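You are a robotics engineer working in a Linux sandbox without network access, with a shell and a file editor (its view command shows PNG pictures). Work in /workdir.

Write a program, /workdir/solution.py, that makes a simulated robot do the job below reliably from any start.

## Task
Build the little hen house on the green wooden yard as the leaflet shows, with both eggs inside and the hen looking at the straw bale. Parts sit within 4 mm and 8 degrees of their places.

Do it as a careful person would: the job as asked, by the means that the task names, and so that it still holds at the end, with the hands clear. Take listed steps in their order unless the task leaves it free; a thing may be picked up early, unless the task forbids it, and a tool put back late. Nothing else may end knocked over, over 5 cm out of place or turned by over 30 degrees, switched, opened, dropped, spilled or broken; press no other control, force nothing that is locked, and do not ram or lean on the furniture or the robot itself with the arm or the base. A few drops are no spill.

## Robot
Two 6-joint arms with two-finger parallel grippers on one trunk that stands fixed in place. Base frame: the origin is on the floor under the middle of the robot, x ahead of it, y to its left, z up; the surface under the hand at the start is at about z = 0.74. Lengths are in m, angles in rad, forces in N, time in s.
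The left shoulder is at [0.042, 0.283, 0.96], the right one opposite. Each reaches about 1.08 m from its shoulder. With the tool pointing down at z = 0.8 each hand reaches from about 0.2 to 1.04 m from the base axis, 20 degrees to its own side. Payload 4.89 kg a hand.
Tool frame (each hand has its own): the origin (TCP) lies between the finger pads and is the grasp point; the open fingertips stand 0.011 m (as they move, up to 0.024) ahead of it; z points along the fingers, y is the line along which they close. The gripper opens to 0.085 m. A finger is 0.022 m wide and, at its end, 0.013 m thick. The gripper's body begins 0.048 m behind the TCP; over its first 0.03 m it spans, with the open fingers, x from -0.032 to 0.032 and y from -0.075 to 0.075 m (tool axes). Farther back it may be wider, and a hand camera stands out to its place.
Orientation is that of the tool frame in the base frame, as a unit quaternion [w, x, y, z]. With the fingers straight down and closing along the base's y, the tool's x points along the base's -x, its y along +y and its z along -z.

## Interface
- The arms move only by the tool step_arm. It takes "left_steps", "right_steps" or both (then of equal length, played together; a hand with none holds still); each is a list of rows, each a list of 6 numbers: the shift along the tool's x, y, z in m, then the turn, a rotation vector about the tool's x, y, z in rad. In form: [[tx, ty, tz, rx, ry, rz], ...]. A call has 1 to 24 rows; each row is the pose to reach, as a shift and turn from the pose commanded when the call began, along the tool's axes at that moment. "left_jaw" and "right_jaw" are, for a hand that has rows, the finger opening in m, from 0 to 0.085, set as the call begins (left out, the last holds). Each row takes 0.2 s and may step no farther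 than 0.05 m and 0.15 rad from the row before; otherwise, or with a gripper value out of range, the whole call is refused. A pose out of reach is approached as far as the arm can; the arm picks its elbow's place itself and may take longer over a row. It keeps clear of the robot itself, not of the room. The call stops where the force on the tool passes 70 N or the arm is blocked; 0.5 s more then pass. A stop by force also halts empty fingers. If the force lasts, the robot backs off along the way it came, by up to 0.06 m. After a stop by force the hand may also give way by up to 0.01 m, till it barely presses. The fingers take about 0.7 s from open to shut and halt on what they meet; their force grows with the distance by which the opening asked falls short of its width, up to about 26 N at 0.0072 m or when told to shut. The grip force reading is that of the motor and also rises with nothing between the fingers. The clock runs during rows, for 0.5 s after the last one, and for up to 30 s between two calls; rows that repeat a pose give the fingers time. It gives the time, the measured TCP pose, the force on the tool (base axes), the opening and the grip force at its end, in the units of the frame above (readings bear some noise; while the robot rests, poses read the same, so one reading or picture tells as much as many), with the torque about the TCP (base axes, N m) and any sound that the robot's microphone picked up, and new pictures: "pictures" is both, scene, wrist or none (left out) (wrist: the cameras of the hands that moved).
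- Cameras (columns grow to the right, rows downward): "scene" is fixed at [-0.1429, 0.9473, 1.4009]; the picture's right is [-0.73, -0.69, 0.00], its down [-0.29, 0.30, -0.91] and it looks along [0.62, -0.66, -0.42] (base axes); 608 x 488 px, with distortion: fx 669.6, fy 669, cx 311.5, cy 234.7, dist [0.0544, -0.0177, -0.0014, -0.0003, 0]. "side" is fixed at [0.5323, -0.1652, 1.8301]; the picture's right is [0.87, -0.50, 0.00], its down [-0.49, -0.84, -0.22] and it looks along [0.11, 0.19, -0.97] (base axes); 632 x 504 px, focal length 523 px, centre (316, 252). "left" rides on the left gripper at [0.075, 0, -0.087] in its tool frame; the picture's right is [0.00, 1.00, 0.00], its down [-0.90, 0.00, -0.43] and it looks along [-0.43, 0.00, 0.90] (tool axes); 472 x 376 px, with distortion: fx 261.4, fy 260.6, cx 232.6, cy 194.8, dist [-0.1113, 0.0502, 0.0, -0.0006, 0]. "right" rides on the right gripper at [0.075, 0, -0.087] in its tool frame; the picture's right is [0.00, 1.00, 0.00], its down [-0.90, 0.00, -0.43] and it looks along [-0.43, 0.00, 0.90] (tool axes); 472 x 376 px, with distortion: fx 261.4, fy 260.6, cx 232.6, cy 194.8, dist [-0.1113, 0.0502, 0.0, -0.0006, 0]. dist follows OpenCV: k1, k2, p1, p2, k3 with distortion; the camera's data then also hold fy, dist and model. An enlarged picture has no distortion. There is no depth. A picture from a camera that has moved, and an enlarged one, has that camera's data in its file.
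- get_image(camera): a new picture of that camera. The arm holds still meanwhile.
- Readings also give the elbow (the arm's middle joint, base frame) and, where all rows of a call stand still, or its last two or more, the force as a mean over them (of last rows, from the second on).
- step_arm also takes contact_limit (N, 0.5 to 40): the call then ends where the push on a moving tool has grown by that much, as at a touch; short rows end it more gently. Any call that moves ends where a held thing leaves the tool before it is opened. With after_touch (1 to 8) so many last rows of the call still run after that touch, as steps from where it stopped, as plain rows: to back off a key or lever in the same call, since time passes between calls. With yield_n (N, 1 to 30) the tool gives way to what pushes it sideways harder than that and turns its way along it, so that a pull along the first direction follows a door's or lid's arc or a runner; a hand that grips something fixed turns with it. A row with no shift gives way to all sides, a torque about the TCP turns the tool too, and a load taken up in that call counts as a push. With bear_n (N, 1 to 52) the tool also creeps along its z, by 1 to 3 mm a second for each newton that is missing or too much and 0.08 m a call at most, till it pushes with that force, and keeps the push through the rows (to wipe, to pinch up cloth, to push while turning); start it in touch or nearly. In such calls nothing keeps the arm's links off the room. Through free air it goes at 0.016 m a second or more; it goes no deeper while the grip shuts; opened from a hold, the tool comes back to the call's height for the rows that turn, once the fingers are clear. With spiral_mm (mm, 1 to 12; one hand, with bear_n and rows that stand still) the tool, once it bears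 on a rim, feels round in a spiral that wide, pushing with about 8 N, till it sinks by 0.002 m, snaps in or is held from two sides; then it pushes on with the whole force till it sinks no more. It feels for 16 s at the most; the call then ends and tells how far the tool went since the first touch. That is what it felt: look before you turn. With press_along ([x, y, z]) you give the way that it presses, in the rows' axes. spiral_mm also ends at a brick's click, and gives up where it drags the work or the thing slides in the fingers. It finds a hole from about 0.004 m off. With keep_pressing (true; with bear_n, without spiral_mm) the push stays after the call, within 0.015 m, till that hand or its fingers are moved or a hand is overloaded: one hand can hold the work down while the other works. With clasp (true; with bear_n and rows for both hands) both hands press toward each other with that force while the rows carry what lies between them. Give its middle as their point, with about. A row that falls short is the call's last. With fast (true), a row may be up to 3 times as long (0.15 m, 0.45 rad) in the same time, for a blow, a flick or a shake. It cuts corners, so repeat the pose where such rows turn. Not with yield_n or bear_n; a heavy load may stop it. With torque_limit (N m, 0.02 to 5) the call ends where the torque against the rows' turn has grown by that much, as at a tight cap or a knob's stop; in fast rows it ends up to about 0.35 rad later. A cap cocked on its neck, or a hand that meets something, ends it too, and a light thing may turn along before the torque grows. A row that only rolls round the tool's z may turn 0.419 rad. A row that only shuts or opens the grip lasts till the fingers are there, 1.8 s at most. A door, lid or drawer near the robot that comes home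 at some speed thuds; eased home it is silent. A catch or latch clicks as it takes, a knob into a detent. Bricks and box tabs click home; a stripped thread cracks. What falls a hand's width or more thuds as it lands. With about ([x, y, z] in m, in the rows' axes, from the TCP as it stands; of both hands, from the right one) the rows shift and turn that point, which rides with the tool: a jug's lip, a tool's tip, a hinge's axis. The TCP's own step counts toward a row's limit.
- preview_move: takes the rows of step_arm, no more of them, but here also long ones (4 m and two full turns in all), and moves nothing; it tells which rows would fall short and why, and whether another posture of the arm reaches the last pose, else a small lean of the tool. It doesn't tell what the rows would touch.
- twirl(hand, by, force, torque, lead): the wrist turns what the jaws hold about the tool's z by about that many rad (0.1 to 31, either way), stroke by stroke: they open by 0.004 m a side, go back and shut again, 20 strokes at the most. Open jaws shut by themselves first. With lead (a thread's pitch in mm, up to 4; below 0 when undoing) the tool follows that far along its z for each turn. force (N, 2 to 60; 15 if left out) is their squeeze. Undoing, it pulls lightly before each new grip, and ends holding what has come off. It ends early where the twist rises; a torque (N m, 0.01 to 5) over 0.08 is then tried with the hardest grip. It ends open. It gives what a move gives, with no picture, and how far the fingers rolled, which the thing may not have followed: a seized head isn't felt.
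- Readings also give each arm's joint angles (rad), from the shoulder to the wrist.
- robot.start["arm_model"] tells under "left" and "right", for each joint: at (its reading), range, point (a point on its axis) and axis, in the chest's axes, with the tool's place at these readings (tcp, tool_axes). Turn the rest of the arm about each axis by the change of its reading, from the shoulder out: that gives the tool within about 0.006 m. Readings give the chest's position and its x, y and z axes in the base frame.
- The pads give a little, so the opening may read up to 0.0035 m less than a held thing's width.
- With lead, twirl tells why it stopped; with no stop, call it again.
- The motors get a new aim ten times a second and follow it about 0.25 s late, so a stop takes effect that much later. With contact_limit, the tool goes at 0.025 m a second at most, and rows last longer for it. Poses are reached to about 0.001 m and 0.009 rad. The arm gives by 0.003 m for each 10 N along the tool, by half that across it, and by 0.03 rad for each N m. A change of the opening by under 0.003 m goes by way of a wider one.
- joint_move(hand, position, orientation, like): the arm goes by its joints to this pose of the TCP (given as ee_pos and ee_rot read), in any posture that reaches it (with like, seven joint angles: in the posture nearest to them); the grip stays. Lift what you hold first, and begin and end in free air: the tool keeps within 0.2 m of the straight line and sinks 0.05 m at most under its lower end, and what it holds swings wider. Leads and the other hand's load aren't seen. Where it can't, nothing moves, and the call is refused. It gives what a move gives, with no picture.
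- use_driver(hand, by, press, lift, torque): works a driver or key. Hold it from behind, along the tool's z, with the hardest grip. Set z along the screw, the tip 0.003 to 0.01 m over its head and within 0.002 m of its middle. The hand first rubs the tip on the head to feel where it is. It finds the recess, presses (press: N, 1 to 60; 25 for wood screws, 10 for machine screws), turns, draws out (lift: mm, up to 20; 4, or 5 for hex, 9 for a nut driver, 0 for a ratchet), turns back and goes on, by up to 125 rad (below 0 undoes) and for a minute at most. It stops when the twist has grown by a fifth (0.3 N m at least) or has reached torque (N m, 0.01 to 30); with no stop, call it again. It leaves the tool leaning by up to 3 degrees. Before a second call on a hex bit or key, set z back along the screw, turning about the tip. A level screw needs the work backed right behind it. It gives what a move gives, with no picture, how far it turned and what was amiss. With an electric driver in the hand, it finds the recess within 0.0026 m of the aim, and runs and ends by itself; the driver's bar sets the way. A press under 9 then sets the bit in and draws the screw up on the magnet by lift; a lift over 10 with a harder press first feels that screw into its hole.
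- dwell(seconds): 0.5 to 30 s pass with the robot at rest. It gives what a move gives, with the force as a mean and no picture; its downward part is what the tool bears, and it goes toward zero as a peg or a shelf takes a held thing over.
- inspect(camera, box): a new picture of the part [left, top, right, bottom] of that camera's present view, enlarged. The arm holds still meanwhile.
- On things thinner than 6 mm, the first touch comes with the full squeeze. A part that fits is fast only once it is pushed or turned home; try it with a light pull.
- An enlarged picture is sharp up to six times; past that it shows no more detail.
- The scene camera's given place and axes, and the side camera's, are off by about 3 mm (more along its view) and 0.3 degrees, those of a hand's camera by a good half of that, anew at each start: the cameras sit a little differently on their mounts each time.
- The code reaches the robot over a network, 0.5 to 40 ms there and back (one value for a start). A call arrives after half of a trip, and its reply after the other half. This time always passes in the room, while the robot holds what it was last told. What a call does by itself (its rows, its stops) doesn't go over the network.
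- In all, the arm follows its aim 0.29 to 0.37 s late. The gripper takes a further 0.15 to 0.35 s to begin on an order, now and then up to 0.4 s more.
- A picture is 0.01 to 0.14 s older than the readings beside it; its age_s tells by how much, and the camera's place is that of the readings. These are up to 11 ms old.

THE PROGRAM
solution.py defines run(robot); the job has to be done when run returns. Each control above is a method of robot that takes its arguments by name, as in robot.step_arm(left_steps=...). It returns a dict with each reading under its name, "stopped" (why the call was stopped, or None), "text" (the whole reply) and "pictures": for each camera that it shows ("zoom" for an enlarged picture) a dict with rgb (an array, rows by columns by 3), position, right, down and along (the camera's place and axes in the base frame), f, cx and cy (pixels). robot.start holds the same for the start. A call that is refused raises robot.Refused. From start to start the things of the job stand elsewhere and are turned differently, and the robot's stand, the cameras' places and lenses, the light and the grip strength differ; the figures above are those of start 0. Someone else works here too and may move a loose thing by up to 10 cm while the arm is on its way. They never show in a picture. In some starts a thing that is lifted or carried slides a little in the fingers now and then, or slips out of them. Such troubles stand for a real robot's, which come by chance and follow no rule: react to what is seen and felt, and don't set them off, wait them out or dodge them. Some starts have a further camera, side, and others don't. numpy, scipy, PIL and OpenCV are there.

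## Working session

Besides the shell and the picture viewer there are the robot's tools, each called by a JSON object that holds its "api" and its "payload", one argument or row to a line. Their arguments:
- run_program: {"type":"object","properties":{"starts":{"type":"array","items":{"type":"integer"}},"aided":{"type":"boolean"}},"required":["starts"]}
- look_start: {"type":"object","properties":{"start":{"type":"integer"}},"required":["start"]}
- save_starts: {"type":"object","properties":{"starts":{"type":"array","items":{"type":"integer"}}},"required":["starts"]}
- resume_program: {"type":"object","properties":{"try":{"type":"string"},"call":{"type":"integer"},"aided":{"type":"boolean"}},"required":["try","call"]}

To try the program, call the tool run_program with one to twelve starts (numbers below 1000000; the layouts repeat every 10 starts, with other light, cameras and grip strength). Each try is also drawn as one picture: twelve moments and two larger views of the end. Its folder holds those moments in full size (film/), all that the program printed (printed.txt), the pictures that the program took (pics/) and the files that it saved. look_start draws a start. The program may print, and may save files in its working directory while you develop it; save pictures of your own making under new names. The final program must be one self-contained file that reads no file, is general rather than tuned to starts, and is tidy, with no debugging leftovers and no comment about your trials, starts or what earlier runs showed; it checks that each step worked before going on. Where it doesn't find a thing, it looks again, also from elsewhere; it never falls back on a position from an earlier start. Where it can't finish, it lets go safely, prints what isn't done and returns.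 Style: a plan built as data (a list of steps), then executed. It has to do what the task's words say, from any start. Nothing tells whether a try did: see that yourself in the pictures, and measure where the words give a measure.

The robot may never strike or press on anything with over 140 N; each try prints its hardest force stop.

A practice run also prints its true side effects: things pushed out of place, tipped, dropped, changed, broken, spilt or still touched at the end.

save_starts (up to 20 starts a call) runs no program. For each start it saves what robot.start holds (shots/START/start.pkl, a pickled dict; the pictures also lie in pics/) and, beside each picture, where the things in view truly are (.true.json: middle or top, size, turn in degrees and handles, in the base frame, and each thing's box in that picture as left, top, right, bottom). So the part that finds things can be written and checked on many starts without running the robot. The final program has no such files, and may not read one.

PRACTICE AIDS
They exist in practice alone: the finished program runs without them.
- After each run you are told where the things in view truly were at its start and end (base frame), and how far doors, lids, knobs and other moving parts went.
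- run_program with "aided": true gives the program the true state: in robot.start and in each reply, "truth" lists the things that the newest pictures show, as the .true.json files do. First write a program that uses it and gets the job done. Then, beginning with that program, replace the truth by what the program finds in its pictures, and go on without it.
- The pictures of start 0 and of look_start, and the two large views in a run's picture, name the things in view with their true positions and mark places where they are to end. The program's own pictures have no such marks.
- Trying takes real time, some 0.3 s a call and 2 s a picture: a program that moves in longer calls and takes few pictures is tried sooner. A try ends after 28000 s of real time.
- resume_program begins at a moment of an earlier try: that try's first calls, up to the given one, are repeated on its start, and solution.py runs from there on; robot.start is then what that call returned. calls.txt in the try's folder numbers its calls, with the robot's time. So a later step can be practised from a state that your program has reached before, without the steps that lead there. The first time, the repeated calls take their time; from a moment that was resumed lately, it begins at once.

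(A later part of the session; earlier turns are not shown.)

```bash
cd /workdir; cat src/10_shapes.py src/20_parts.py src/25_plan.py
```

```text
"""Builds the hen house from the leaflet.

The parts are found by fitting their outlines to the hand cameras' pictures. Each step of PLAN takes one part,
measures how it lies in the fingers while the other hand watches, feels it into its place and checks it there.
"""
import contextlib
import functools
import itertools
from collections import Counter
from dataclasses import dataclass, field, replace

import cv2
import numpy as np
from scipy.spatial import ConvexHull
from scipy.spatial.transform import Rotation

MM = 0.001
DEG = np.pi / 180
X, Y, Z = np.eye(3)
GREEN, BLUE, GREY, WOOD, PINK, YELLOW, ORANGE, ANY = range(8)


# ---------------------------------------------------------------- poses

def pose(position=(0, 0, 0), rotation=np.eye(3)):
    matrix = np.eye(4)
    matrix[:3, :3], matrix[:3, 3] = rotation, position
    return matrix


def shift(x=0.0, y=0.0, z=0.0):
    return pose((x, y, z))


def shift_mm(x=0.0, y=0.0, z=0.0):
    return shift(x * MM, y * MM, z * MM)


def from_rotvec(vector):
    return Rotation.from_rotvec(vector).as_matrix()


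def to_rotvec(rotation):
    return Rotation.from_matrix(rotation).as_rotvec()


def turn(axis, degrees):
    return pose(rotation=from_rotvec(axis * degrees * DEG))


def squared(matrix):
    """The pose with its axes made exactly square."""
    return pose(matrix[:3, 3], Rotation.from_matrix(matrix[:3, :3]).as_matrix())


def inverse(matrix):
    return pose(-matrix[:3, :3].T @ matrix[:3, 3], matrix[:3, :3].T)


def apply(matrix, points):
    return np.asarray(points) @ matrix[:3, :3].T + matrix[:3, 3]


def nudged(matrix, twist):
    """The pose shifted and turned about its own origin, along the base's axes."""
    return pose(matrix[:3, 3] + twist[:3], from_rotvec(twist[3:]) @ matrix[:3, :3])


def difference(goal, matrix):
    """The twist that nudges a pose onto the goal."""
    return np.r_[goal[:3, 3] - matrix[:3, 3], to_rotvec(goal[:3, :3] @ matrix[:3, :3].T)]


def turn_between(one, other):
    """By how many degrees two poses are turned from each other."""
    return norm(difference(one, other)[3:]) / DEG


def norm(vectors):
    return np.linalg.norm(vectors, axis=-1)


def unit(vectors):
    return vectors / np.maximum(norm(vectors), 1e-12)[..., None]


def heading(vector):
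    return np.arctan2(vector[1], vector[0]) / DEG


def angle(one, other):
    return np.arccos(np.clip(one @ other, -1, 1)) / DEG


def swing(start, end):
    """The shortest turn that takes one direction to another, as a rotation vector."""
    return unit(np.cross(start, end)) * angle(start, end)[..., None] * DEG


# ---------------------------------------------------------------- shapes

class Solid:
    """The convex hull of points given in mm, less any convex holes."""

    def __init__(self, points, colour=ANY, holes=()):
        points = np.asarray(points, float) * MM
        hull = ConvexHull(points)
        _, first, face = np.unique(hull.equations.round(6) + 0.0, axis=0, return_index=True, return_inverse=True)
        self.normals, self.offsets = hull.equations[first, :3], hull.equations[first, 3]
        self.corners, self.colour, self.holes = points[hull.vertices], colour, holes
        self.low, self.high = points.min(0), points.max(0)
        self.centre, self.volume = (self.low + self.high) / 2, hull.volume
        self.radius = norm(points - self.centre).max()
        edges, sides = [], []
        for index, (triangle, neighbours) in enumerate(zip(hull.simplices, hull.neighbors)):
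            for k, other in enumerate(neighbours):
                if face[index] < face[other]:
                    edges.append(points[np.delete(triangle, k)])
                    sides.append((face[index], face[other]))
        self.edges, self.sides = np.array(edges), np.array(sides)

    def span(self, origin, rays):
        """Where each ray enters and leaves the hull, and through which faces."""
        slope = rays @ self.normals.T
        slope[slope == 0] = 1e-12
        depth = -(self.normals @ origin + self.offsets) / slope
        entering, leaving = np.where(slope < 0, depth, -np.inf), np.where(slope > 0, depth, np.inf)
        return entering.max(1), leaving.min(1), entering.argmax(1), leaving.argmin(1)

    def cast(self, origin, rays):
        """The distance along each ray to the surface, and the surface's normal there."""
        near, far, face, _ = self.span(origin, rays)
        normal = self.normals[face]
        for hole in self.holes:
            begin, end, _, wall = hole.span(origin, rays)
            inside = (begin <= near + 1e-6) & (near < end)
            near[inside], normal[inside] = end[inside], -hole.normals[wall[inside]]
        return np.where((near < far - 1e-6) & (near > 0), near, np.inf), normal

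    def distance(self, points):
        """A lower bound on each point's distance from the solid, negative inside it."""
        distance = (self.normals @ points.T + self.offsets[:, None]).max(0)
        beside = norm(np.maximum(np.abs(points - self.centre) - (self.high - self.centre), 0))
        distance = np.where(beside > 0, np.maximum(distance, beside), distance)
        for hole in self.holes:
            walls = (self.corners @ hole.normals.T + hole.offsets).max(0) > 1e-6
            distance = np.maximum(distance, -(hole.normals[walls] @ points.T + hole.offsets[walls, None]).max(0))
        return distance


class Shape:
    """A rigid body made of solids; the first one has its main colour."""

    def __init__(self, *solids):
        self.solids, self.colour = solids, solids[0].colour
        self.corners = np.vstack([solid.corners for solid in solids])
        self.centre = (self.corners.min(0) + self.corners.max(0)) / 2
        self.radius = norm(self.corners - self.centre).max()

    def wire(self):
        """Points along the edges."""
        edges = np.concatenate([piece.edges for solid in self.solids for piece in (solid, *solid.holes)])
        points = np.vstack([np.linspace(a, b, int(norm(b - a) / (3.5 * MM)) + 2) for a, b in edges])
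        return points[np.unique((points / (2.5 * MM)).round(), axis=0, return_index=True)[1]]

    def distance(self, points):
        return np.min([solid.distance(points) for solid in self.solids], axis=0)

    def clearance(self, points, limit):
        """The least distance of the points from the shape, or the limit if they are all farther off."""
        points = within(points, self.corners.min(0), self.corners.max(0), limit)
        for solid in self.solids if len(points) else ():
            near = within(points, solid.low, solid.high, limit)
            if len(near):
                limit = min(limit, solid.distance(near).min())
        return limit


def within(points, low, high, margin):
    """Those of the points that lie in a box or near it."""
    inside = np.abs(points - (low + high) / 2) < (high - low) / 2 + max(margin, 0)
    return points[inside[:, 0] & inside[:, 1] & inside[:, 2]]


@dataclass(eq=False)
class Thing:
    shape: Shape
    pose: np.ndarray

    @property
    def centre(self):
        return apply(self.pose, self.shape.centre)

    @property
    def corners(self):
        return apply(self.pose, self.shape.corners)


def gap(thing, others, limit):
    """The room between a thing and the nearest of some others, up to a limit; negative where they overlap."""
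    low, high = thing.corners.min(0), thing.corners.max(0)
    for other in others:
        corners = other.corners
        if limit > 0 and np.all(corners.min(0) < high + limit) and np.all(corners.max(0) > low - limit):
            relative = inverse(other.pose) @ thing.pose
            limit = other.shape.clearance(apply(relative, thing.shape.wire), limit)
            limit = thing.shape.clearance(apply(inverse(relative), other.shape.wire), limit)
    return limit


def cast(things, origin, rays):
    """For unit rays from one origin: distance, index of the thing hit (-1: none), its colour and normal."""
    depth, owner = np.full(len(rays), np.inf), np.full(len(rays), -1)
    colour, normal = np.full(len(rays), ANY), np.zeros((len(rays), 3))

    def passing(centre, radius, directions):
        return np.flatnonzero(centre @ centre - np.maximum(directions @ centre, 0) ** 2 < radius ** 2)

    for index, thing in enumerate(things):
        near = passing(thing.centre - origin, thing.shape.radius, rays)
        if not len(near):
            continue
        start, directions = apply(inverse(thing.pose), origin), rays[near] @ thing.pose[:3, :3]
        for solid in thing.shape.solids:
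            some = passing(solid.centre - start, solid.radius, directions)
            if len(some):
                distance, facing = solid.cast(start, directions[some])
                closer = distance < depth[near[some]]
                hit = near[some][closer]
                depth[hit], owner[hit], colour[hit] = distance[closer], index, solid.colour
                normal[hit] = facing[closer] @ thing.pose[:3, :3].T
    return depth, owner, colour, normal


def box(x, y, z):
    """The corners of a box; each extent is a range, or a width about zero."""
    return list(itertools.product(*[(-s / 2, s / 2) if np.isscalar(s) else s for s in (x, y, z)]))


def moved(points, x=0.0, y=0.0, z=0.0):
    return np.asarray(points, float) + (x, y, z)


def ring(a, b=None, sides=20):
    angles = np.arange(sides) * 2 * np.pi / sides
    return np.c_[a * np.cos(angles), (b or a) * np.sin(angles)]


def lathe(*profile, sides=20):
    """The points of a body turned about z, from (radius, height) pairs."""
    return np.vstack([np.c_[ring(radius, sides=sides), np.full(sides, height)] for radius, height in profile])


def sheet(outline, thickness):
    """The points of an outline in x and z, given a thickness along y."""
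    return [(x, y, z) for x, z in outline for y in (-thickness / 2, thickness / 2)]


def slab(length, width, heights, rounding):
    """The points of a box whose upright edges are rounded."""
    return [(a * (length / 2 - rounding) + x, b * (width / 2 - rounding) + y, z)
            for a in (-1, 1) for b in (-1, 1) for x, y in ring(rounding, sides=12) for z in heights]


# ---------------------------------------------------------------- the kit, in mm

class Part(Shape):
    """A kind of part.

    pinches: where fingers can close on it, each as (direction, width, point midway between the pads);
    rounds: the same for its solids that are round about z, each as (direction, width, the solid's index);
    twins: the poses that lay the part onto itself; depth: how far it sinks into its place."""

    def __init__(self, name, *solids, twins, depth, pinches=(), rounds=()):
        super().__init__(*solids)
        self.name, self.twins, self.depth, self.pinches, self.rounds = name, twins, depth * MM, pinches, rounds


def about_z(count):
    return [turn(Z, 360 * k / count) for k in range(count)]


def either_way_up(height):
    return about_z(2) + [shift_mm(z=height) @ turn(axis, 180) for axis in (X, Y)]


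def wall(name, length, *features, holes=()):
    return Part(name, Solid(box(length, 4, (0, 79)), PINK, holes), *features,
                pinches=[(Y, 4, (0, 0, 0)), (Z, 79, (0, 0, 39.5))], twins=about_z(2), depth=81)


def disc(radius, height, thickness, colour):
    return Solid(sheet(ring(radius) + (0, height), thickness), colour)


CORNERS = list(itertools.product((-1, 1), repeat=2))
BOARD_TOP, TABLE_TOP = -25.5, -33.5

YARD = Shape(
    Solid(moved(slab(220, 240, (BOARD_TOP, 0), 6), -35), GREEN,
          [Solid(moved(box(18.7, 18.7, (-17, 0)), 50 * x, 60 * y)) for x, y in CORNERS]
          + [Solid(box(39, 69, (-6, 0))), Solid(moved(box(15, 20.9, (-14, 0)), -105, -60)),
             Solid(moved(box(29.2, 45.2, (-8, 0)), -105, 65))]),
    Solid(box((-143, -55), 40, (0, 0.1)), WOOD))
BRACKETS = Shape(*[Solid(moved(box(a, b, (BOARD_TOP, -15.5)), x * (119 - a / 2) - 35, y * (129 - b / 2)), WOOD)
                   for x, y in CORNERS for a, b in ((38, 8), (8, 38))])
GROUND = Shape(Solid(box((-165, 175), 840, (TABLE_TOP, BOARD_TOP))), Solid(box((-200, 500), 1800, (-80, TABLE_TOP))))
POST_RACK, WALL_RACK, TRAY = (Shape(Solid(box(*size, (0, 17)), GREY)) for size in ((285, 42), (160, 260), (128, 148)))
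PATCH = Shape(Solid(box(240, 240, (0, 20))))
LEAFLET = Shape(Solid(sheet([(0, 0), (150, 260), (160, 260), (160, -8), (5, -8)], 420), GREY))

NEST = Part(
    'nest', Solid(slab(38, 68, (0, 20), 2), ORANGE, [Solid(moved(lathe((12.3, 20), (12.3, 12)), 0, y)) for y in (-16, 16)]),
    pinches=[(X, 38, (0, 0, 0)), (Y, 68, (0, 0, 0)), (Z, 20, (0, 0, 10))], twins=about_z(2), depth=6)
EGG = Part(
    'egg', Solid(lathe((3.9, 0), (7.5, 1.5), (10.1, 4), (11.8, 7.5), (12.6, 11.6), (12.5, 16), (11.7, 20.4), (10.2, 24.5), (8.3, 28),
                       (5.9, 30.5), (2.9, 32), sides=18), GREY),
    rounds=[(X, 25, 0)], twins=about_z(6), depth=8)
POST = Part(
    'post', Solid(box(18, 18, (0, 17)), GREY), Solid(box(8.2, 8.2, (17, 98)), GREY),
    *[Solid(moved(box(6.5, 6.5, (17, 98)), 5.75 * x, 5.75 * y), GREY) for x, y in CORNERS],
    Solid(lathe((2.9, 98), (2.9, 104), (1.7, 107), sides=12), WOOD),
    pinches=[(X, 18, (0, 0, 0))], twins=about_z(4), depth=17)
PLAIN_WALL = wall('plain wall', 110)
WINDOW_WALL = wall('window wall', 90, disc(16, 52.5, 4.2, GREY), disc(12, 52.5, 4.4, ANY))
DOOR_WALL = wall('doorway wall', 110, Solid(box(56, 4, (0, 62)), GREY, [Solid(box(48, 4, (0, 58)))]),
                 holes=[Solid(box(56, 4, (0, 62)))])
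FRAME = Part(
    'ceiling frame',
    Solid(box(124, 144, (0, 10)), WOOD,
          [Solid(box(68, 88, (0, 10)))] + [Solid(moved(box(4.6, 61.3, (0, 10)), x)) for x in (-50, 50)]
          + [Solid(moved(lathe((3.7, 0), (3.7, 10), sides=12), 50 * x, 60 * y)) for x, y in CORNERS]),
    pinches=[(X, 28, (48, 0, 0)), (Y, 28, (0, 58, 0)), (Z, 10, (0, 0, 5))], twins=either_way_up(10), depth=9)
GABLE = Part(
    'gable', Solid(sheet([(-74, 0), (74, 0), (0, 50)], 4), YELLOW), Solid(box(60, 4, (-9, 0)), YELLOW), disc(8, 20, 4.2, GREY),
    pinches=[(Y, 4, (0, 0, 0)), (Z, 59, (0, 0, 20.5))], twins=about_z(2), depth=9)
ROOF = Part(
    'roof',
    *[Solid([(x, side * y, z) for x in (-72, 72) for y, z in ((0, 0), (86, -58), (88, -55), (0, 4.4))], BLUE) for side in (-1, 1)],
    Solid(box(144, 16, (-1, 24.5)), GREY, [Solid(lathe((3.4, 11.5), (3.4, 24.5), sides=12))]),
    Solid([(x, y, z) for x in (-46, 46) for y, z in ((0, 0), (20.7, -14), (-20.7, -14))], WOOD),
    pinches=[(Y, 16, (0, 0, 0)), (unit(np.array([0, 58, 86])), 3.6, (0, 0, 2.2))], twins=about_z(2), depth=14)
BALE = Part(
    'straw bale', Solid(box(27.7, 43.6, (0, 29.8)), YELLOW),
    pinches=[(X, 28, (0, 0, 0)), (Y, 44, (0, 0, 0)), (Z, 30, (0, 0, 15))], twins=either_way_up(29.8), depth=8)
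HEN = Part(
    'hen', Solid(sheet(ring(22.3, 16.3, 24) + (0, 33), 14), ORANGE), Solid(box(20, 14, (0, 18)), ORANGE),
    Solid(sheet([(-22, 34), (-29.3, 53.3), (-28.3, 56.3), (-20.3, 57.3), (-10, 43)], 14), ORANGE),
    Solid(sheet([(5.6, 45), (8.2, 59.3), (10.7, 62.3), (14.7, 63.6), (19.7, 62.8), (22.7, 60.3), (23.7, 56.3), (21.5, 36)], 14),
          ORANGE),
    Solid(sheet([(8.2, 62), (8.2, 67), (10.5, 69), (22, 69), (24.2, 67), (24.2, 62)], 5), ORANGE),
    Solid(sheet([(23, 51.7), (23, 58), (31, 54.5)], 5), YELLOW),
    pinches=[(Y, 14, (0, 0, 0)), (X, 45, (0, 0, 0))], twins=about_z(1), depth=14)
VANE = Part(
    'weather vane', Solid(lathe(*[(9 * np.cos(a), 9 * np.sin(a)) for a in np.linspace(-51, 80, 8) * DEG], sides=16), YELLOW),
    Solid(lathe((3, -7), (3, -16.5), (1.8, -19), sides=12), WOOD), Solid(lathe((2, 8), (2, 23), sides=12), YELLOW),
    Solid(box((-18, 14), 3, (21, 25)), YELLOW), Solid(sheet([(14, 16), (14, 30), (26, 23)], 3), YELLOW),
    Solid(sheet([(-26, 16), (-26, 30), (-17.5, 25), (-17.5, 21)], 3), YELLOW),
    pinches=[(Y, 3, (0, 0, 0))], rounds=[(X, 6, 1)] + [(turn(Y, tilt)[:3, 0], 18, 0) for tilt in (0, -20, 20)],
    twins=about_z(1), depth=12)

# What each holder's slots can take, and how it stands there.
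SEATS = {
    POST_RACK: {POST: [shift_mm(x, 0, 4) for x in (-112.5, -37.5, 37.5, 112.5)]},
    WALL_RACK: {part: [shift_mm(0, y, z) for y in (-110, -66, -22, 22, 66, 110)]
                for part, z in ((DOOR_WALL, 4), (WINDOW_WALL, 4), (PLAIN_WALL, 4), (GABLE, 17.5))},
    TRAY: {EGG: [shift_mm(36 * x, 46 * y, 12) for x, y in CORNERS],
           HEN: [shift_mm(36 * x, 34 * y, 4) @ turn(Z, way) for x, y in CORNERS for way in (-90, 90)],
           VANE: [shift_mm(36 * x, 34 * y, 24) @ turn(Z, way) for x, y in CORNERS for way in (0, 90, 180, 270)]}}


def tip_depth(opening):
    """How far ahead of the TCP the fingertips stand."""
    return np.sqrt(0.0575 ** 2 - (opening / 2 - 0.0057) ** 2) - 0.033


@functools.lru_cache(maxsize=None)
def gripper(opening):
    """The hand in its tool frame, for an opening in whole mm."""
    pad, tip = opening / 2, tip_depth(opening * MM) / MM

    def pair(width, *outline):
        return [Solid([(x, side * y, z) for x in (-width / 2, width / 2) for y, z in outline]) for side in (-1, 1)]

    return Shape(
        *pair(22, (pad, tip), (pad + 7.5, tip), (pad + 13.5, tip - 6), (pad + 13.5, tip - 40), (pad, tip - 40)),
        *pair(30, (pad + 1, tip - 40), (pad + 15, tip - 38), (pad + 33, tip - 47), (pad + 33, tip - 57), (pad + 3, tip - 57)),
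        *pair(39, (pad + 2.5, tip - 46), (pad + 16, tip - 46), (21, -84), (7, -84)),
        *pair(26, (62, -35), (76, -35), (71, -95), (40, -92), (40, -78)),
        Solid(box(60, 46, (-102, -48)) + box(64, 84, (-102, -78))), Solid(lathe((39, -102), (39, -170), sides=12)),
        Solid(box((-57, -30), 36, (-124, -84))),
        Solid(box((62, 99), 36, (-118, -91)) + box((75, 90), 36, (-91, -84)) + box((35, 40), 12, (-128, -116))))


def hand_at(tool, opening):
    return Thing(gripper(int(np.clip(round(opening / MM), 0, 85))), tool)


# ---------------------------------------------------------------- the leaflet's steps

@dataclass(eq=False)
class Step:
    """Put a part at a place, given in the yard's frame; `on` names the steps whose parts receive it."""
    name: str
    part: Part
    place: np.ndarray
    on: tuple = ()


def at(x, y, z, yaw=0):
    return shift_mm(x, y, z) @ turn(Z, yaw)


# The yard's frame has its origin on the yard under the middle of the house; the path leads to the front along -x.
POSTS = ('back left post', 'back right post', 'front left post', 'front right post')
PLAN = [
    Step('nest', NEST, at(0, 0, -6)),
    Step('left egg', EGG, at(0, 16, 6), on=('nest',)),
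    Step('right egg', EGG, at(0, -16, 6), on=('nest',)),
    Step('back left post', POST, at(50, 60, -17)),
    Step('back right post', POST, at(50, -60, -17)),
    Step('front left post', POST, at(-50, 60, -17)),
    Step('front right post', POST, at(-50, -60, -17)),
    Step('back wall', PLAIN_WALL, at(50, 0, 0, yaw=90), on=POSTS[:2]),
    Step('left wall', WINDOW_WALL, at(0, 60, 0), on=POSTS[::2]),
    Step('right wall', WINDOW_WALL, at(0, -60, 0), on=POSTS[1::2]),
    Step('front wall', DOOR_WALL, at(-50, 0, 0, yaw=90), on=POSTS[2:]),
    Step('ceiling frame', FRAME, at(0, 0, 81), on=POSTS),
    Step('back gable', GABLE, at(50, 0, 91, yaw=90), on=('ceiling frame',)),
    Step('front gable', GABLE, at(-50, 0, 91, yaw=90), on=('ceiling frame',)),
    Step('roof', ROOF, at(0, 0, 141), on=('back gable', 'front gable')),
    Step('straw bale', BALE, at(-105, 65, -8)),
    Step('hen', HEN, at(-105, -60, -14, yaw=90)),
    Step('weather vane', VANE, at(0, 0, 172.5, yaw=-90), on=('roof',)),
]
```

```bash
cd /workdir; cat src/30_vision.py
```

```text
# ---------------------------------------------------------------- pictures

# Typical tints of each colour: (red - green, yellow - blue) as shares of the brightness.
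TINTS = {GREEN: [(-0.13, 0.12), (-0.25, 0.2)], BLUE: [(-0.11, -0.14)], GREY: [(0.005, -0.015)],
         WOOD: [(0.03, 0.09), (0.08, 0.125), (0.095, 0.155)], PINK: [(0.14, 0.01), (0.19, 0.025)],
         YELLOW: [(0.02, 0.25), (0.085, 0.26), (0.11, 0.33)], ORANGE: [(0.165, 0.17), (0.18, 0.23), (0.25, 0.28), (0.36, 0.19)]}


def shade_table():
    """For each colour and tint number, how likely the tint is to be that colour. The last number stands for darkness."""
    tints = np.array(list(itertools.product(np.linspace(-0.4, 0.6, 100), repeat=2)))
    apart = np.array([norm(tints[:, None] - TINTS[colour]).min(1) for colour in range(ANY)])
    weight = np.exp((apart.min(0) - apart) / 0.012)
    table = np.c_[weight / weight.sum(0), np.full(ANY, 0.45)]
    return np.vstack([table, np.ones(table.shape[1])]).astype(np.float32)


SHADES = shade_table()
YARD_PAINT = np.array([0.675, 1.0, 0.54])
DICE = np.random.default_rng(0)


def tint_numbers(rgb):
    red, green, blue = np.moveaxis(rgb, -1, 0)
    total = red + green + blue + 0.03
    a, b = (np.clip((v / total + 0.4) * 99 + 0.5, 0, 99).astype(np.int16) for v in (red - green, (red + green) / 2 - blue))
    return np.where(total < 0.3, 10000, 100 * a + b)


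class View:
    """An undistorted picture, where it was taken from (the axes are right, down and along) and the hands at the time."""

    def __init__(self, picture, matrix, camera, hands=(), gains=1.0):
        self.pose, self.camera, self.hands = matrix, camera, list(hands)
        self.f, self.middle = picture['f'], np.array([picture['cx'], picture['cy']]) - 0.5
        self.rgb = np.asarray(picture['rgb'] * (gains / 255), np.float32)
        self.size = np.array(self.rgb.shape[1::-1])
        if picture.get('dist') is not None:
            lens, plain = (np.array([[self.f, 0, self.middle[0]], [0, fy, self.middle[1]], [0, 0, 1]])
                           for fy in (picture['fy'], self.f))
            self.rgb = cv2.undistort(self.rgb, lens, np.array(picture['dist']), None, plain)
        self.rgb = cv2.GaussianBlur(self.rgb, (0, 0), 0.8)

    @property
    def eye(self):
        return self.pose[:3, 3]

    def scale(self, point):
        """Pixels per metre at a point."""
        return self.f / norm(point - self.eye)

    def project(self, points):
        local = (np.asarray(points) - self.eye) @ self.pose[:3, :3]
        return self.f * local[..., :2] / np.maximum(local[..., 2:], 1e-3) + self.middle

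    def rays(self, pixels):
        flat = (np.asarray(pixels) - self.middle) / self.f
        return unit(np.concatenate([flat, np.ones_like(flat[..., :1])], -1)) @ self.pose[:3, :3].T

    def holds(self, pixels, border=0):
        return np.all((pixels >= border) & (pixels <= self.size - 1 - border), axis=-1)

    def sample(self, image, pixels):
        return cv2.remap(image, pixels.astype(np.float32), None, cv2.INTER_LINEAR, borderMode=cv2.BORDER_REPLICATE)

    def lookup(self, image, pixels):
        column, row = np.moveaxis(np.clip(pixels + 0.5, 0, self.size - 1).astype(int), -1, 0)
        return image[row, column]

    def depths(self, things):
        """How far off the given things and the hands are at each pixel."""
        coarse = np.dstack(np.meshgrid(*[np.arange(1.5, length, 4) for length in self.size]))
        depth = cast(things + self.hands, self.eye, self.rays(coarse.reshape(-1, 2)))[0].reshape(coarse.shape[:2])
        return cv2.resize(np.minimum(depth, 9).astype(np.float32), tuple(self.size), interpolation=cv2.INTER_NEAREST)


def white_balance(views):
    """The gains for red, green and blue under which the yard's paint shows its true colour in some views of it."""
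    paint = np.vstack([view.rgb[SHADES[GREEN, tint_numbers(view.rgb)] > 0.9] for view in views])
    return YARD_PAINT / np.median(paint / paint[:, 1:2], axis=0)


def views_of(thing, views):
    return [view for view in views if view.holds(view.project(thing.centre), -0.5 * thing.shape.radius * view.scale(thing.centre))]


# ---------------------------------------------------------------- fitting outlines to pictures

def outline(thing, view, scene, count):
    """Points on a thing's visible edges, their normals in the picture, the colours on either side, and their spacing."""
    eye = apply(inverse(thing.pose), view.eye)
    segments = []
    for solid in thing.shape.solids:
        one, other = (solid.normals @ eye + solid.offsets > 0)[solid.sides.T]
        sharp = np.einsum('ij,ij->i', *solid.normals[solid.sides.T]) < 0.85
        segments += [solid.edges[(one != other) | (one & sharp)]] + [hole.edges for hole in solid.holes]
    segments = apply(thing.pose, np.concatenate(segments))
    ends = view.project(segments)
    lengths = np.minimum(norm(ends[:, 1] - ends[:, 0]), 2000) + 1e-9
    total = np.cumsum(np.r_[lengths, 0])
    step = max(4.0, total[-1] / count)
    marks = np.arange(step / 2, total[-1], step)
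    which = np.searchsorted(total, marks)
    share = ((total[which] - marks) / lengths[which])[:, None]
    points = segments[which, 0] * share + segments[which, 1] * (1 - share)
    normals = unit(ends[which, 1] - ends[which, 0]) @ np.array([[0.0, 1.0], [-1.0, 0.0]])
    inside = view.holds(view.project(points), 6)
    points, normals = points[inside], normals[inside]
    pixels, reach = view.project(points), norm(points - view.eye)
    rays = view.rays(np.vstack([pixels - 1.5 * normals, pixels + 1.5 * normals]))
    seen = cast([thing] + [other for other in scene if other is not thing] + view.hands, view.eye, rays)
    depth, owner, colour, facing = (a.reshape(2, len(points), *a.shape[1:]) for a in seen)
    behind, leeway = np.minimum(depth, 9) - reach, 2 * MM + 8 * reach / view.f
    own = (owner == 0) & (np.abs(behind) < leeway)
    hits = rays.reshape(facing.shape) * np.minimum(depth, 9)[..., None]
    stepped = np.abs(((hits[0] - hits[1]) * facing).sum(2)).max(0) > 1.5 * MM
    differs = (colour[0] != colour[1]) | ((facing[0] * facing[1]).sum(1) < 0.85) | stepped
    keep = own.any(0) & (behind.min(0) > -leeway) & differs
    return points[keep], normals[keep], colour[:, keep], step


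class Edges:
    """How well the picture matches each outline point of a thing, at each offset along the point's normal."""

    def __init__(self, thing, view, scene, search, count=700):
        self.thing, self.view, self.scale = thing, view, view.scale(thing.centre)
        self.points, self.normals, colours, self.spacing = outline(thing, view, scene, count)
        self.local = apply(inverse(view.pose), self.points)
        self.reach = int(np.clip(search * self.scale, 3, 70)) + 4
        self.offsets = np.arange(-self.reach, self.reach + 1)
        self.usable = len(self.points) >= 8
        if not self.usable:
            return
        along = self.normals[:, None, ::-1] * (1, -1)
        pixels = view.project(self.points)[:, None] + self.normals[:, None] * self.offsets[:, None]
        strip = sum(view.sample(view.rgb, pixels + along * k) for k in (-1.5, 0, 1.5)) / 3
        self.slope = norm(np.gradient(strip, axis=1)) / (strip.mean(2) + 0.25)
        peak = (self.slope >= np.roll(self.slope, 1, 1)) & (self.slope > np.roll(self.slope, -1, 1))
        peak[:, :3] = peak[:, -3:] = False
        self.match = peak * view.holds(pixels) * self.slope ** 2 / (self.slope ** 2 + 0.035 ** 2)
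        tints = tint_numbers(strip)
        for here, across, aside in ((colours[0], colours[1], 3), (colours[1], colours[0], -3)):
            beside = np.roll(tints, aside, 1)
            telling = (here == ANY) & ~np.isin(across, (GREY, WOOD, ANY))
            agreement = SHADES[here[:, None], beside] - 0.6 * telling[:, None] * SHADES[across[:, None], beside]
            self.match *= np.minimum(0.25 + 1.2 * agreement, 1)

    def motion(self, frame):
        """Pixels along each normal for a twist of the points, given in a frame."""
        flat = self.local[:, :2] / self.local[:, 2:]
        gradient = np.c_[self.normals, -(self.normals * flat).sum(1)] * self.view.f / self.local[:, 2:]
        gradient = gradient @ self.view.pose[:3, :3].T @ frame[:3, :3]
        return np.c_[gradient, np.cross(apply(inverse(frame), self.points), gradient)]

    def nearest(self, expected, spread):
        """The offset of the likeliest edge near the expected one, and how far it is to be trusted."""
        likely = self.match / (1 + ((self.offsets - expected[:, None]) / spread) ** 2) ** 2
        rows, best = np.arange(len(likely)), np.clip(likely.argmax(1), 1, 2 * self.reach - 1)
        left, top, right = (self.slope[rows, best + k] for k in (-1, 0, 1))
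        fine = np.clip(0.5 * (right - left) / np.maximum(2 * top - left - right, 1e-6), -0.5, 0.5)
        return self.offsets[best] + fine, likely[rows, best]

    def support(self, offsets, spread):
        """The summed match for each row of offsets, where an edge counts within about a spread of pixels."""
        width = max(spread, 1.0)
        blurred = self.match @ np.exp(-0.5 * ((self.offsets[:, None] - self.offsets) / width) ** 2)
        columns = np.clip(offsets + self.reach + 0.5, 0, 2 * self.reach).astype(int)
        return np.minimum(blurred, 1)[np.arange(len(self.points)), columns].sum(1)


@dataclass(eq=False)
class Unknown:
    """A pose to be found. It may differ from its first value by about `slack` along the axes of `frame`."""
    frame: np.ndarray
    slack: np.ndarray
    things: list = ()
    views: list = ()
    twist: np.ndarray = field(default_factory=lambda: np.zeros(6))

    def advance(self, step):
        self.twist = self.twist + step
        change = pose(step[:3], from_rotvec(step[3:]))
        for thing in self.things:
            thing.pose = self.frame @ change @ inverse(self.frame) @ thing.pose
        for view in self.views:
            view.pose = view.pose @ change

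    def motion(self, edges):
        if edges.thing in self.things:
            return edges.motion(self.frame)
        return -edges.motion(edges.view.pose) if edges.view in self.views else None


def slack(shifts, turns):
    """Likely errors, from mm and degrees."""
    return np.r_[np.broadcast_to(shifts, 3) * MM, np.broadcast_to(turns, 3) * DEG]


def edges_of(things, views, scene, search, count=700):
    every = (Edges(thing, view, scene, search, count) for thing in things for view in views_of(thing, views))
    return [edges for edges in every if edges.usable]


def fit(things, views, scene, unknowns, searches):
    """Adjusts the unknowns till the things' outlines lie on the pictures' edges; searches are in mm."""
    stiffness = np.concatenate([1 / unknown.slack ** 2 for unknown in unknowns])
    for search in searches:
        blocks = []
        for edges in edges_of(things, views, scene, 2 * search * MM):
            motions = {k: motion for k, unknown in enumerate(unknowns) if (motion := unknown.motion(edges)) is not None}
            blocks.append((edges, [6 * k + i for k in motions for i in range(6)], np.hstack(list(motions.values()))))
        step, so_far = np.zeros(len(stiffness)), np.concatenate([unknown.twist for unknown in unknowns])
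        for spread in search * MM * np.geomspace(1, 0.4, 6):
            normal, right = np.diag(stiffness), -stiffness * so_far
            for edges, columns, motion in blocks:
                width = max(spread * edges.scale, 1.0)
                offset, weight = edges.nearest(motion @ step[columns], width)
                weighted = motion.T * (weight / (1 + len(weight) / 60) / (0.3 + 0.25 * width ** 2))
                normal[np.ix_(columns, columns)] += weighted @ motion
                right[columns] += weighted @ offset
            step = np.linalg.solve(normal, right)
        for k, unknown in enumerate(unknowns):
            unknown.advance(step[6 * k:6 * k + 6])


def align(thing, views, scene, unknown):
    """Tries many twists within the unknown's slack, and takes the one under which most outline points meet edges."""
    span = unknown.slack[:3].max() + unknown.slack[3:].max() * thing.shape.radius * 0.6
    strips = [(edges, edges.motion(unknown.frame)) for edges in edges_of([thing], views, scene, 2.5 * span, 250)]
    count = sum(len(edges.points) for edges, _ in strips) + 1
    twists = np.zeros((1, 6))
    for size in (1, 0.5, 0.25, 0.12):
        twists = np.vstack([twists, twists[DICE.integers(len(twists), size=700)] + DICE.normal(size=(700, 6)) * unknown.slack * size])
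        score = sum(edges.support(twists @ motion.T, 0.3 * size * span * edges.scale) for edges, motion in strips) / count
        twists = twists[np.argsort(0.006 * norm(twists / unknown.slack) ** 2 - score)[:25]]
    unknown.advance(twists[0])


@dataclass
class Likeness:
    """share: from 0 to 1, how well the pictures bear a pose out; weight: the mm of outline for it, less those against."""
    share: float
    weight: float

    @property
    def refutes(self):
        return self.share < 0.2 and self.weight < -15


def likeness(thing, views, scene):
    strips = edges_of([thing], views, scene, 2 * MM, 400)
    found = [edges.nearest(np.zeros(len(edges.points)), max(2.0, 0.8 * MM * edges.scale))[1] for edges in strips]
    if not found:
        return Likeness(0.0, 0.0)
    lengths = np.concatenate([np.full(len(edges.points), edges.spacing / edges.scale / MM) for edges in strips])
    colours, agreement = [], []
    for edges in strips:
        corners = np.clip(edges.view.project(thing.corners), 0, edges.view.size - 1)
        pixels = DICE.uniform(corners.min(0), corners.max(0), (500, 2))
        others = [other for other in scene if other is not thing] + edges.view.hands
        _, owner, colour, _ = cast([thing] + others, edges.view.eye, edges.view.rays(pixels))
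        colours += list(colour[owner == 0])
        agreement += list(SHADES[colour, tint_numbers(edges.view.lookup(edges.view.rgb, pixels))][owner == 0])
    colours, agreement, found = np.array(colours), np.array(agreement), np.concatenate(found)
    filled = min([(agreement[colours == c].sum() + 5) / ((colours == c).sum() + 5) / (0.85 if c == thing.shape.colour else 0.5)
                  for c in set(colours)] + [1])
    return Likeness(filled * found.sum() / (len(found) + 10), (filled * found - 0.35) @ lengths)


def measure(thing, views, scene, leeway, axes=np.eye(3)):
    """Corrects a thing's pose from pictures, by about the leeway along the axes at most, and tells how well it then fits."""
    unknown = Unknown(pose(thing.centre, axes), leeway, [thing])
    align(thing, views, scene, unknown)
    fit([thing], views, scene, [unknown], (1.5, 0.7))
    return likeness(thing, views, scene)


# ---------------------------------------------------------------- searching pictures

def flat_guesses(shape, views, centre, extent, yaws):
    """Likely poses of a thing that stands level, from the rim of its face at the height of `centre`."""
    cell, body = 2.5 * MM, shape.solids[0]
    level = 0.0 if shape is LEAFLET else body.high[2]
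    grid = centre + np.dstack(np.meshgrid(*[np.arange(-half, half, cell) for half in extent], [0]))
    ways = ring(1, sides=16)
    total, seen = np.zeros((16, *grid.shape[:2]), np.float32), np.full(grid.shape[:2], 0.3, np.float32)
    for view in views:
        pixels = view.project(grid)
        clear = view.holds(pixels, 4) & (view.lookup(view.depths([]), pixels) > 1)
        clear = cv2.erode(clear.astype(np.uint8), np.ones((5, 5)))
        flat = view.sample(cv2.GaussianBlur(view.rgb, (0, 0), 0.3 * cell * view.f / (view.eye[2] - centre[2])), pixels)
        down, right, _ = np.gradient(flat) / (flat.mean(2, keepdims=True) + 0.25)
        slopes = np.array([norm(right * x + down * y) for x, y in ways[:8]])
        slopes = np.maximum(slopes - np.roll(slopes, 4, 0), 0)
        shade = SHADES[shape.colour, tint_numbers(flat)]
        for k, step in enumerate((2 * ways[:, ::-1]).round().astype(int)):
            inner, outer = np.roll(shade, step, (0, 1)), np.roll(shade, -step, (0, 1))
            total[k] += clear * slopes[k % 8] / (slopes[k % 8] + 0.1) * inner * (1 - outer * (shape.colour != WOOD))
        seen += clear
    evidence = [cv2.GaussianBlur(layer / seen, (0, 0), 0.9) for layer in total]
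    rim = []
    for piece in (body, *body.holes):
        for a, b in piece.edges[np.all(np.abs(piece.edges[..., 2] - level) < 1e-6, axis=1)]:
            outward = unit(np.cross(b - a, Z))
            outward *= np.sign(outward @ (a - piece.centre)) * (1 if piece is body else -1)
            count = int(norm(b - a) / (12 * MM))
            rim += [(a + (b - a) * (k + 0.5) / count, outward) for k in range(count)]
    points, normals = np.array(rim).transpose(1, 0, 2)
    border = int(norm(points).max() / cell) + 2
    evidence, (height, width), peaks = np.pad(evidence, ((0, 0), (border, border), (border, border))), seen.shape, []
    for yaw in yaws:
        steps = (apply(turn(Z, yaw), points) / cell).round().astype(int) + border
        layers = ((heading(normals.T) + yaw) / 22.5).round().astype(int) % 16
        score = sum(evidence[k, y:y + height, x:x + width] for k, (x, y, _) in zip(layers, steps))
        for _ in range(3):
            row, column = np.unravel_index(score.argmax(), score.shape)
            peaks.append((-score[row, column], pose(grid[row, column] - level * Z) @ turn(Z, yaw)))
            cv2.circle(score, (int(column), int(row)), 12, 0, -1)
    return distinct([matrix for _, matrix in sorted(peaks, key=lambda peak: peak[0])], 25 * MM, 15, 4)


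def distinct(poses, distance, degrees, count, twins=(np.eye(4),)):
    """The first few of the poses that differ from each other."""
    kept, copies = [], np.zeros((0, 4, 4))
    for matrix in poses:
        cosines = (np.einsum('kij,ij->k', copies[:, :3, :3], matrix[:3, :3]) - 1) / 2
        if not np.any((norm(copies[:, :3, 3] - matrix[:3, 3]) < distance) & (cosines > np.cos(degrees * DEG))):
            kept.append(matrix)
            copies = np.vstack([copies, matrix @ np.array(twins)])
            if len(kept) == count:
                break
    return kept


class Blots:
    """The patches of a colour in a view that the known things don't account for."""

    def __init__(self, view, colour, scene):
        self.view, self.depth = view, view.depths(scene)
        alike = [thing for thing in scene if any(solid.colour == colour for solid in thing.shape.solids)]
        known = cv2.dilate((view.depths(alike) < 9).astype(np.uint8), np.ones((9, 9))) > 0
        coloured = SHADES[colour, tint_numbers(view.rgb)] > 0.5
        self.mask, self.unsure = coloured & ~known, coloured & known
        self.distance = cv2.distanceTransform((~self.mask).astype(np.uint8), cv2.DIST_L2, 3)

    def misfit(self, points, tolerance):
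        """From 0 where a point falls on a patch to 1 where it is well off; 0.5 where the view can't tell."""
        pixels, reach = self.view.project(points), norm(points - self.view.eye)
        hidden = ~self.view.holds(pixels) | (self.view.lookup(self.depth, pixels) < reach - 5 * MM)
        off = np.minimum(self.view.lookup(self.distance, pixels) * reach / self.view.f / tolerance, 1)
        return np.where(hidden | self.view.lookup(self.unsure, pixels), np.minimum(off, 0.5), off)

    def patch(self, points):
        """The pixels of the patches that most of the points fall on."""
        labels = cv2.connectedComponents(self.mask.astype(np.uint8))[1]
        pixels = self.view.project(points)
        counts = np.bincount(self.view.lookup(labels, pixels) * self.view.holds(pixels))
        return np.argwhere(np.isin(labels, 1 + np.flatnonzero(counts[1:] > 0.08 * len(points))))[:, ::-1]


def spread_out(points, count):
    """Some of the points, as far from each other as may be."""
    chosen, apart = [], norm(points - points.mean(0))
    for _ in range(min(count, len(points))):
        chosen.append(points[apart.argmax()])
        apart = np.minimum(apart, norm(points - chosen[-1])) if len(chosen) > 1 else norm(points - chosen[-1])
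    return np.array(chosen)


def colour_spots(part, blots, centre, extent):
    """Clouds of points around `centre`, which is at the table's height, where the views agree on the part's colour."""
    points = []
    for blot in blots:
        pixels = np.argwhere(blot.mask)[:, ::-1]
        if len(pixels):
            rays = blot.view.rays(pixels[DICE.integers(len(pixels), size=min(len(pixels), 4000))])
            heights = centre[2] + np.minimum(DICE.exponential(0.04, len(rays)), 0.2)
            points += list(blot.view.eye + rays * ((heights - blot.view.eye[2]) / np.minimum(rays[:, 2], -0.05))[:, None])
    points = np.reshape(points, (-1, 3))
    points = points[np.all(np.abs(points - centre)[:, :2] < extent, axis=1)]
    misfits = np.array([blot.misfit(points, 3 * MM) for blot in blots])
    seen = (misfits < 0.5).sum(0)
    points = points[((misfits == 1).sum(0) <= 0.25 * seen) & (seen >= 2)]
    spots = []
    while len(points) >= 10 and len(spots) < 5:
        near = norm(points - points[DICE.integers(len(points), size=40), None]) < 1.2 * part.radius
        spots.append(points[near[near.sum(1).argmax()]])
        points = points[norm(points - spots[-1].mean(0)) > 1.3 * part.radius]
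    return [spot for spot in spots if len(spot) >= 10]


def resting_turns(part, count):
    """Rotations of a part: half of them lay it on a face of its hull, the others are any at all."""
    hull = ConvexHull(part.corners)
    sides = part.corners[hull.simplices]
    areas = norm(np.cross(sides[:, 1] - sides[:, 0], sides[:, 2] - sides[:, 0]))
    downs = hull.equations[DICE.choice(len(areas), count // 2, p=areas / areas.sum()), :3] + DICE.normal(size=(count // 2, 3)) * 0.03
    lying = from_rotvec(np.outer(DICE.uniform(-np.pi, np.pi, len(downs)), Z)) @ from_rotvec(swing(unit(downs), -Z))
    return np.concatenate([lying, Rotation.random(count // 2, random_state=DICE).as_matrix()])


def colour_guesses(part, blots, spot, floor):
    """Likely poses of a part, lying in any way, that cover a spot of its colour and no more."""
    probes = spread_out(np.vstack([Shape(solid).wire for solid in part.solids if solid.colour == part.colour]), 40) - part.centre
    ways, hull = ring(1, sides=12), part.corners[ConvexHull(part.corners).vertices] - part.centre
    patches = sorted([(blot, blot.patch(spot)) for blot in blots], key=lambda pair: -len(pair[1]))[:4]
    patches = [(blot, (pixels @ ways.T).max(0)) for blot, pixels in patches if len(pixels)]
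    turns = resting_turns(part, 3000)
    centres = spot.mean(0) + DICE.normal(size=(len(turns), 3)) * 0.15 * part.radius
    centres[::2, 2] = floor + 4 * MM - (turns[::2, 2] @ hull.T).min(1)
    for size in (1, 0.7, 0.5, 0.35, 0.25, 0.15, 0.1, 0.0):
        points = centres[:, None] + probes @ turns.transpose(0, 2, 1)
        tolerance = 2 * MM + (0.1 + 0.4 * size) * part.radius
        height = centres[:, 2] + (turns[:, 2] @ hull.T).min(1) - floor
        cost = 20 * np.maximum(-height, 0) + np.maximum(height - 0.01, 0)
        for blot, reach in patches:
            uncovered = (reach - (blot.view.project(points) @ ways.T).max(1)) / blot.view.scale(spot.mean(0))
            cost += (blot.misfit(points, tolerance).mean(1) + 0.5 * np.clip(uncovered / tolerance, 0, 1).mean(1)) / len(patches)
        best = [pose(centres[k], turns[k]) for k in np.argsort(cost)[:500]]
        best = np.array(distinct(best, 0.4 * part.radius, 30, 25, [pose(rotation=twin[:3, :3]) for twin in part.twins]))
        parents = np.r_[np.arange(len(best)), (DICE.uniform(size=1200) ** 1.5 * len(best)).astype(int)]
        twists = DICE.normal(size=(len(parents), 6)) * size * np.repeat([0.12 * part.radius, 0.2], 3)
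        twists[:len(best)] = 0
        centres, turns = best[parents, :3, 3] + twists[:, :3], from_rotvec(twists[:, 3:]) @ best[parents, :3, :3]
    return [matrix @ shift(*-part.centre) for matrix in best[:6]]


def rated(things, views, scene, leeway):
    """The things, each corrected from the pictures, with their likenesses; the best borne out comes first."""
    return sorted([(thing, measure(thing, views, scene, leeway)) for thing in things], key=lambda pair: -pair[1].weight)


def level_candidates(shape, views, scene, centre, extent, yaws):
    """Where a thing that stands level may be, with the face that has its rim at the height of `centre`."""
    leeway = slack(3, 2) if isinstance(shape, Part) else slack((3, 3, 2), (0.01, 0.01, 1.5))
    return rated([Thing(shape, guess) for guess in flat_guesses(shape, views, centre, extent, yaws)], views, scene, leeway)


def loose_candidates(part, views, scene, centre, extent):
    """Where a loose part may be, around a `centre` at the table's height."""
    if part.colour == WOOD:
        return level_candidates(part, views, scene, centre + 16 * MM * Z, extent, np.arange(-90, 90, 3))
    blots = [Blots(view, part.colour, scene) for view in views]
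    guesses = [guess for spot in colour_spots(part, blots, centre, extent)[:3]
               for guess in colour_guesses(part, blots, spot, centre[2])]
    return rated([Thing(part, guess) for guess in guesses], views, scene, slack(1 + 0.04 * part.radius / MM, 7))


def seated_parts(holder, views, scene):
    """The parts that stand in a holder's slots. They hide each other, so each slot is judged again with the others filled."""
    seats = [(part, holder.pose @ seat) for part, seats in SEATS[holder.shape].items() for seat in seats]
    slots = distinct([shift(*seat[:2, 3]) for _, seat in seats], 20 * MM, 1, len(seats))
    filled = [None] * len(slots)
    for index in 2 * list(range(len(slots))):
        others = scene + [thing for k, thing in enumerate(filled) if thing and k != index]
        options = [Thing(part, seat) for part, seat in seats if norm((seat - slots[index])[:2, 3]) < 20 * MM]
        thing, seen = rated(options, views, others, slack((1.2, 1.2, 0.6), 1.2))[0]
        filled[index] = thing if seen.share > 0.35 else None
    return [thing for thing in filled if thing]
```

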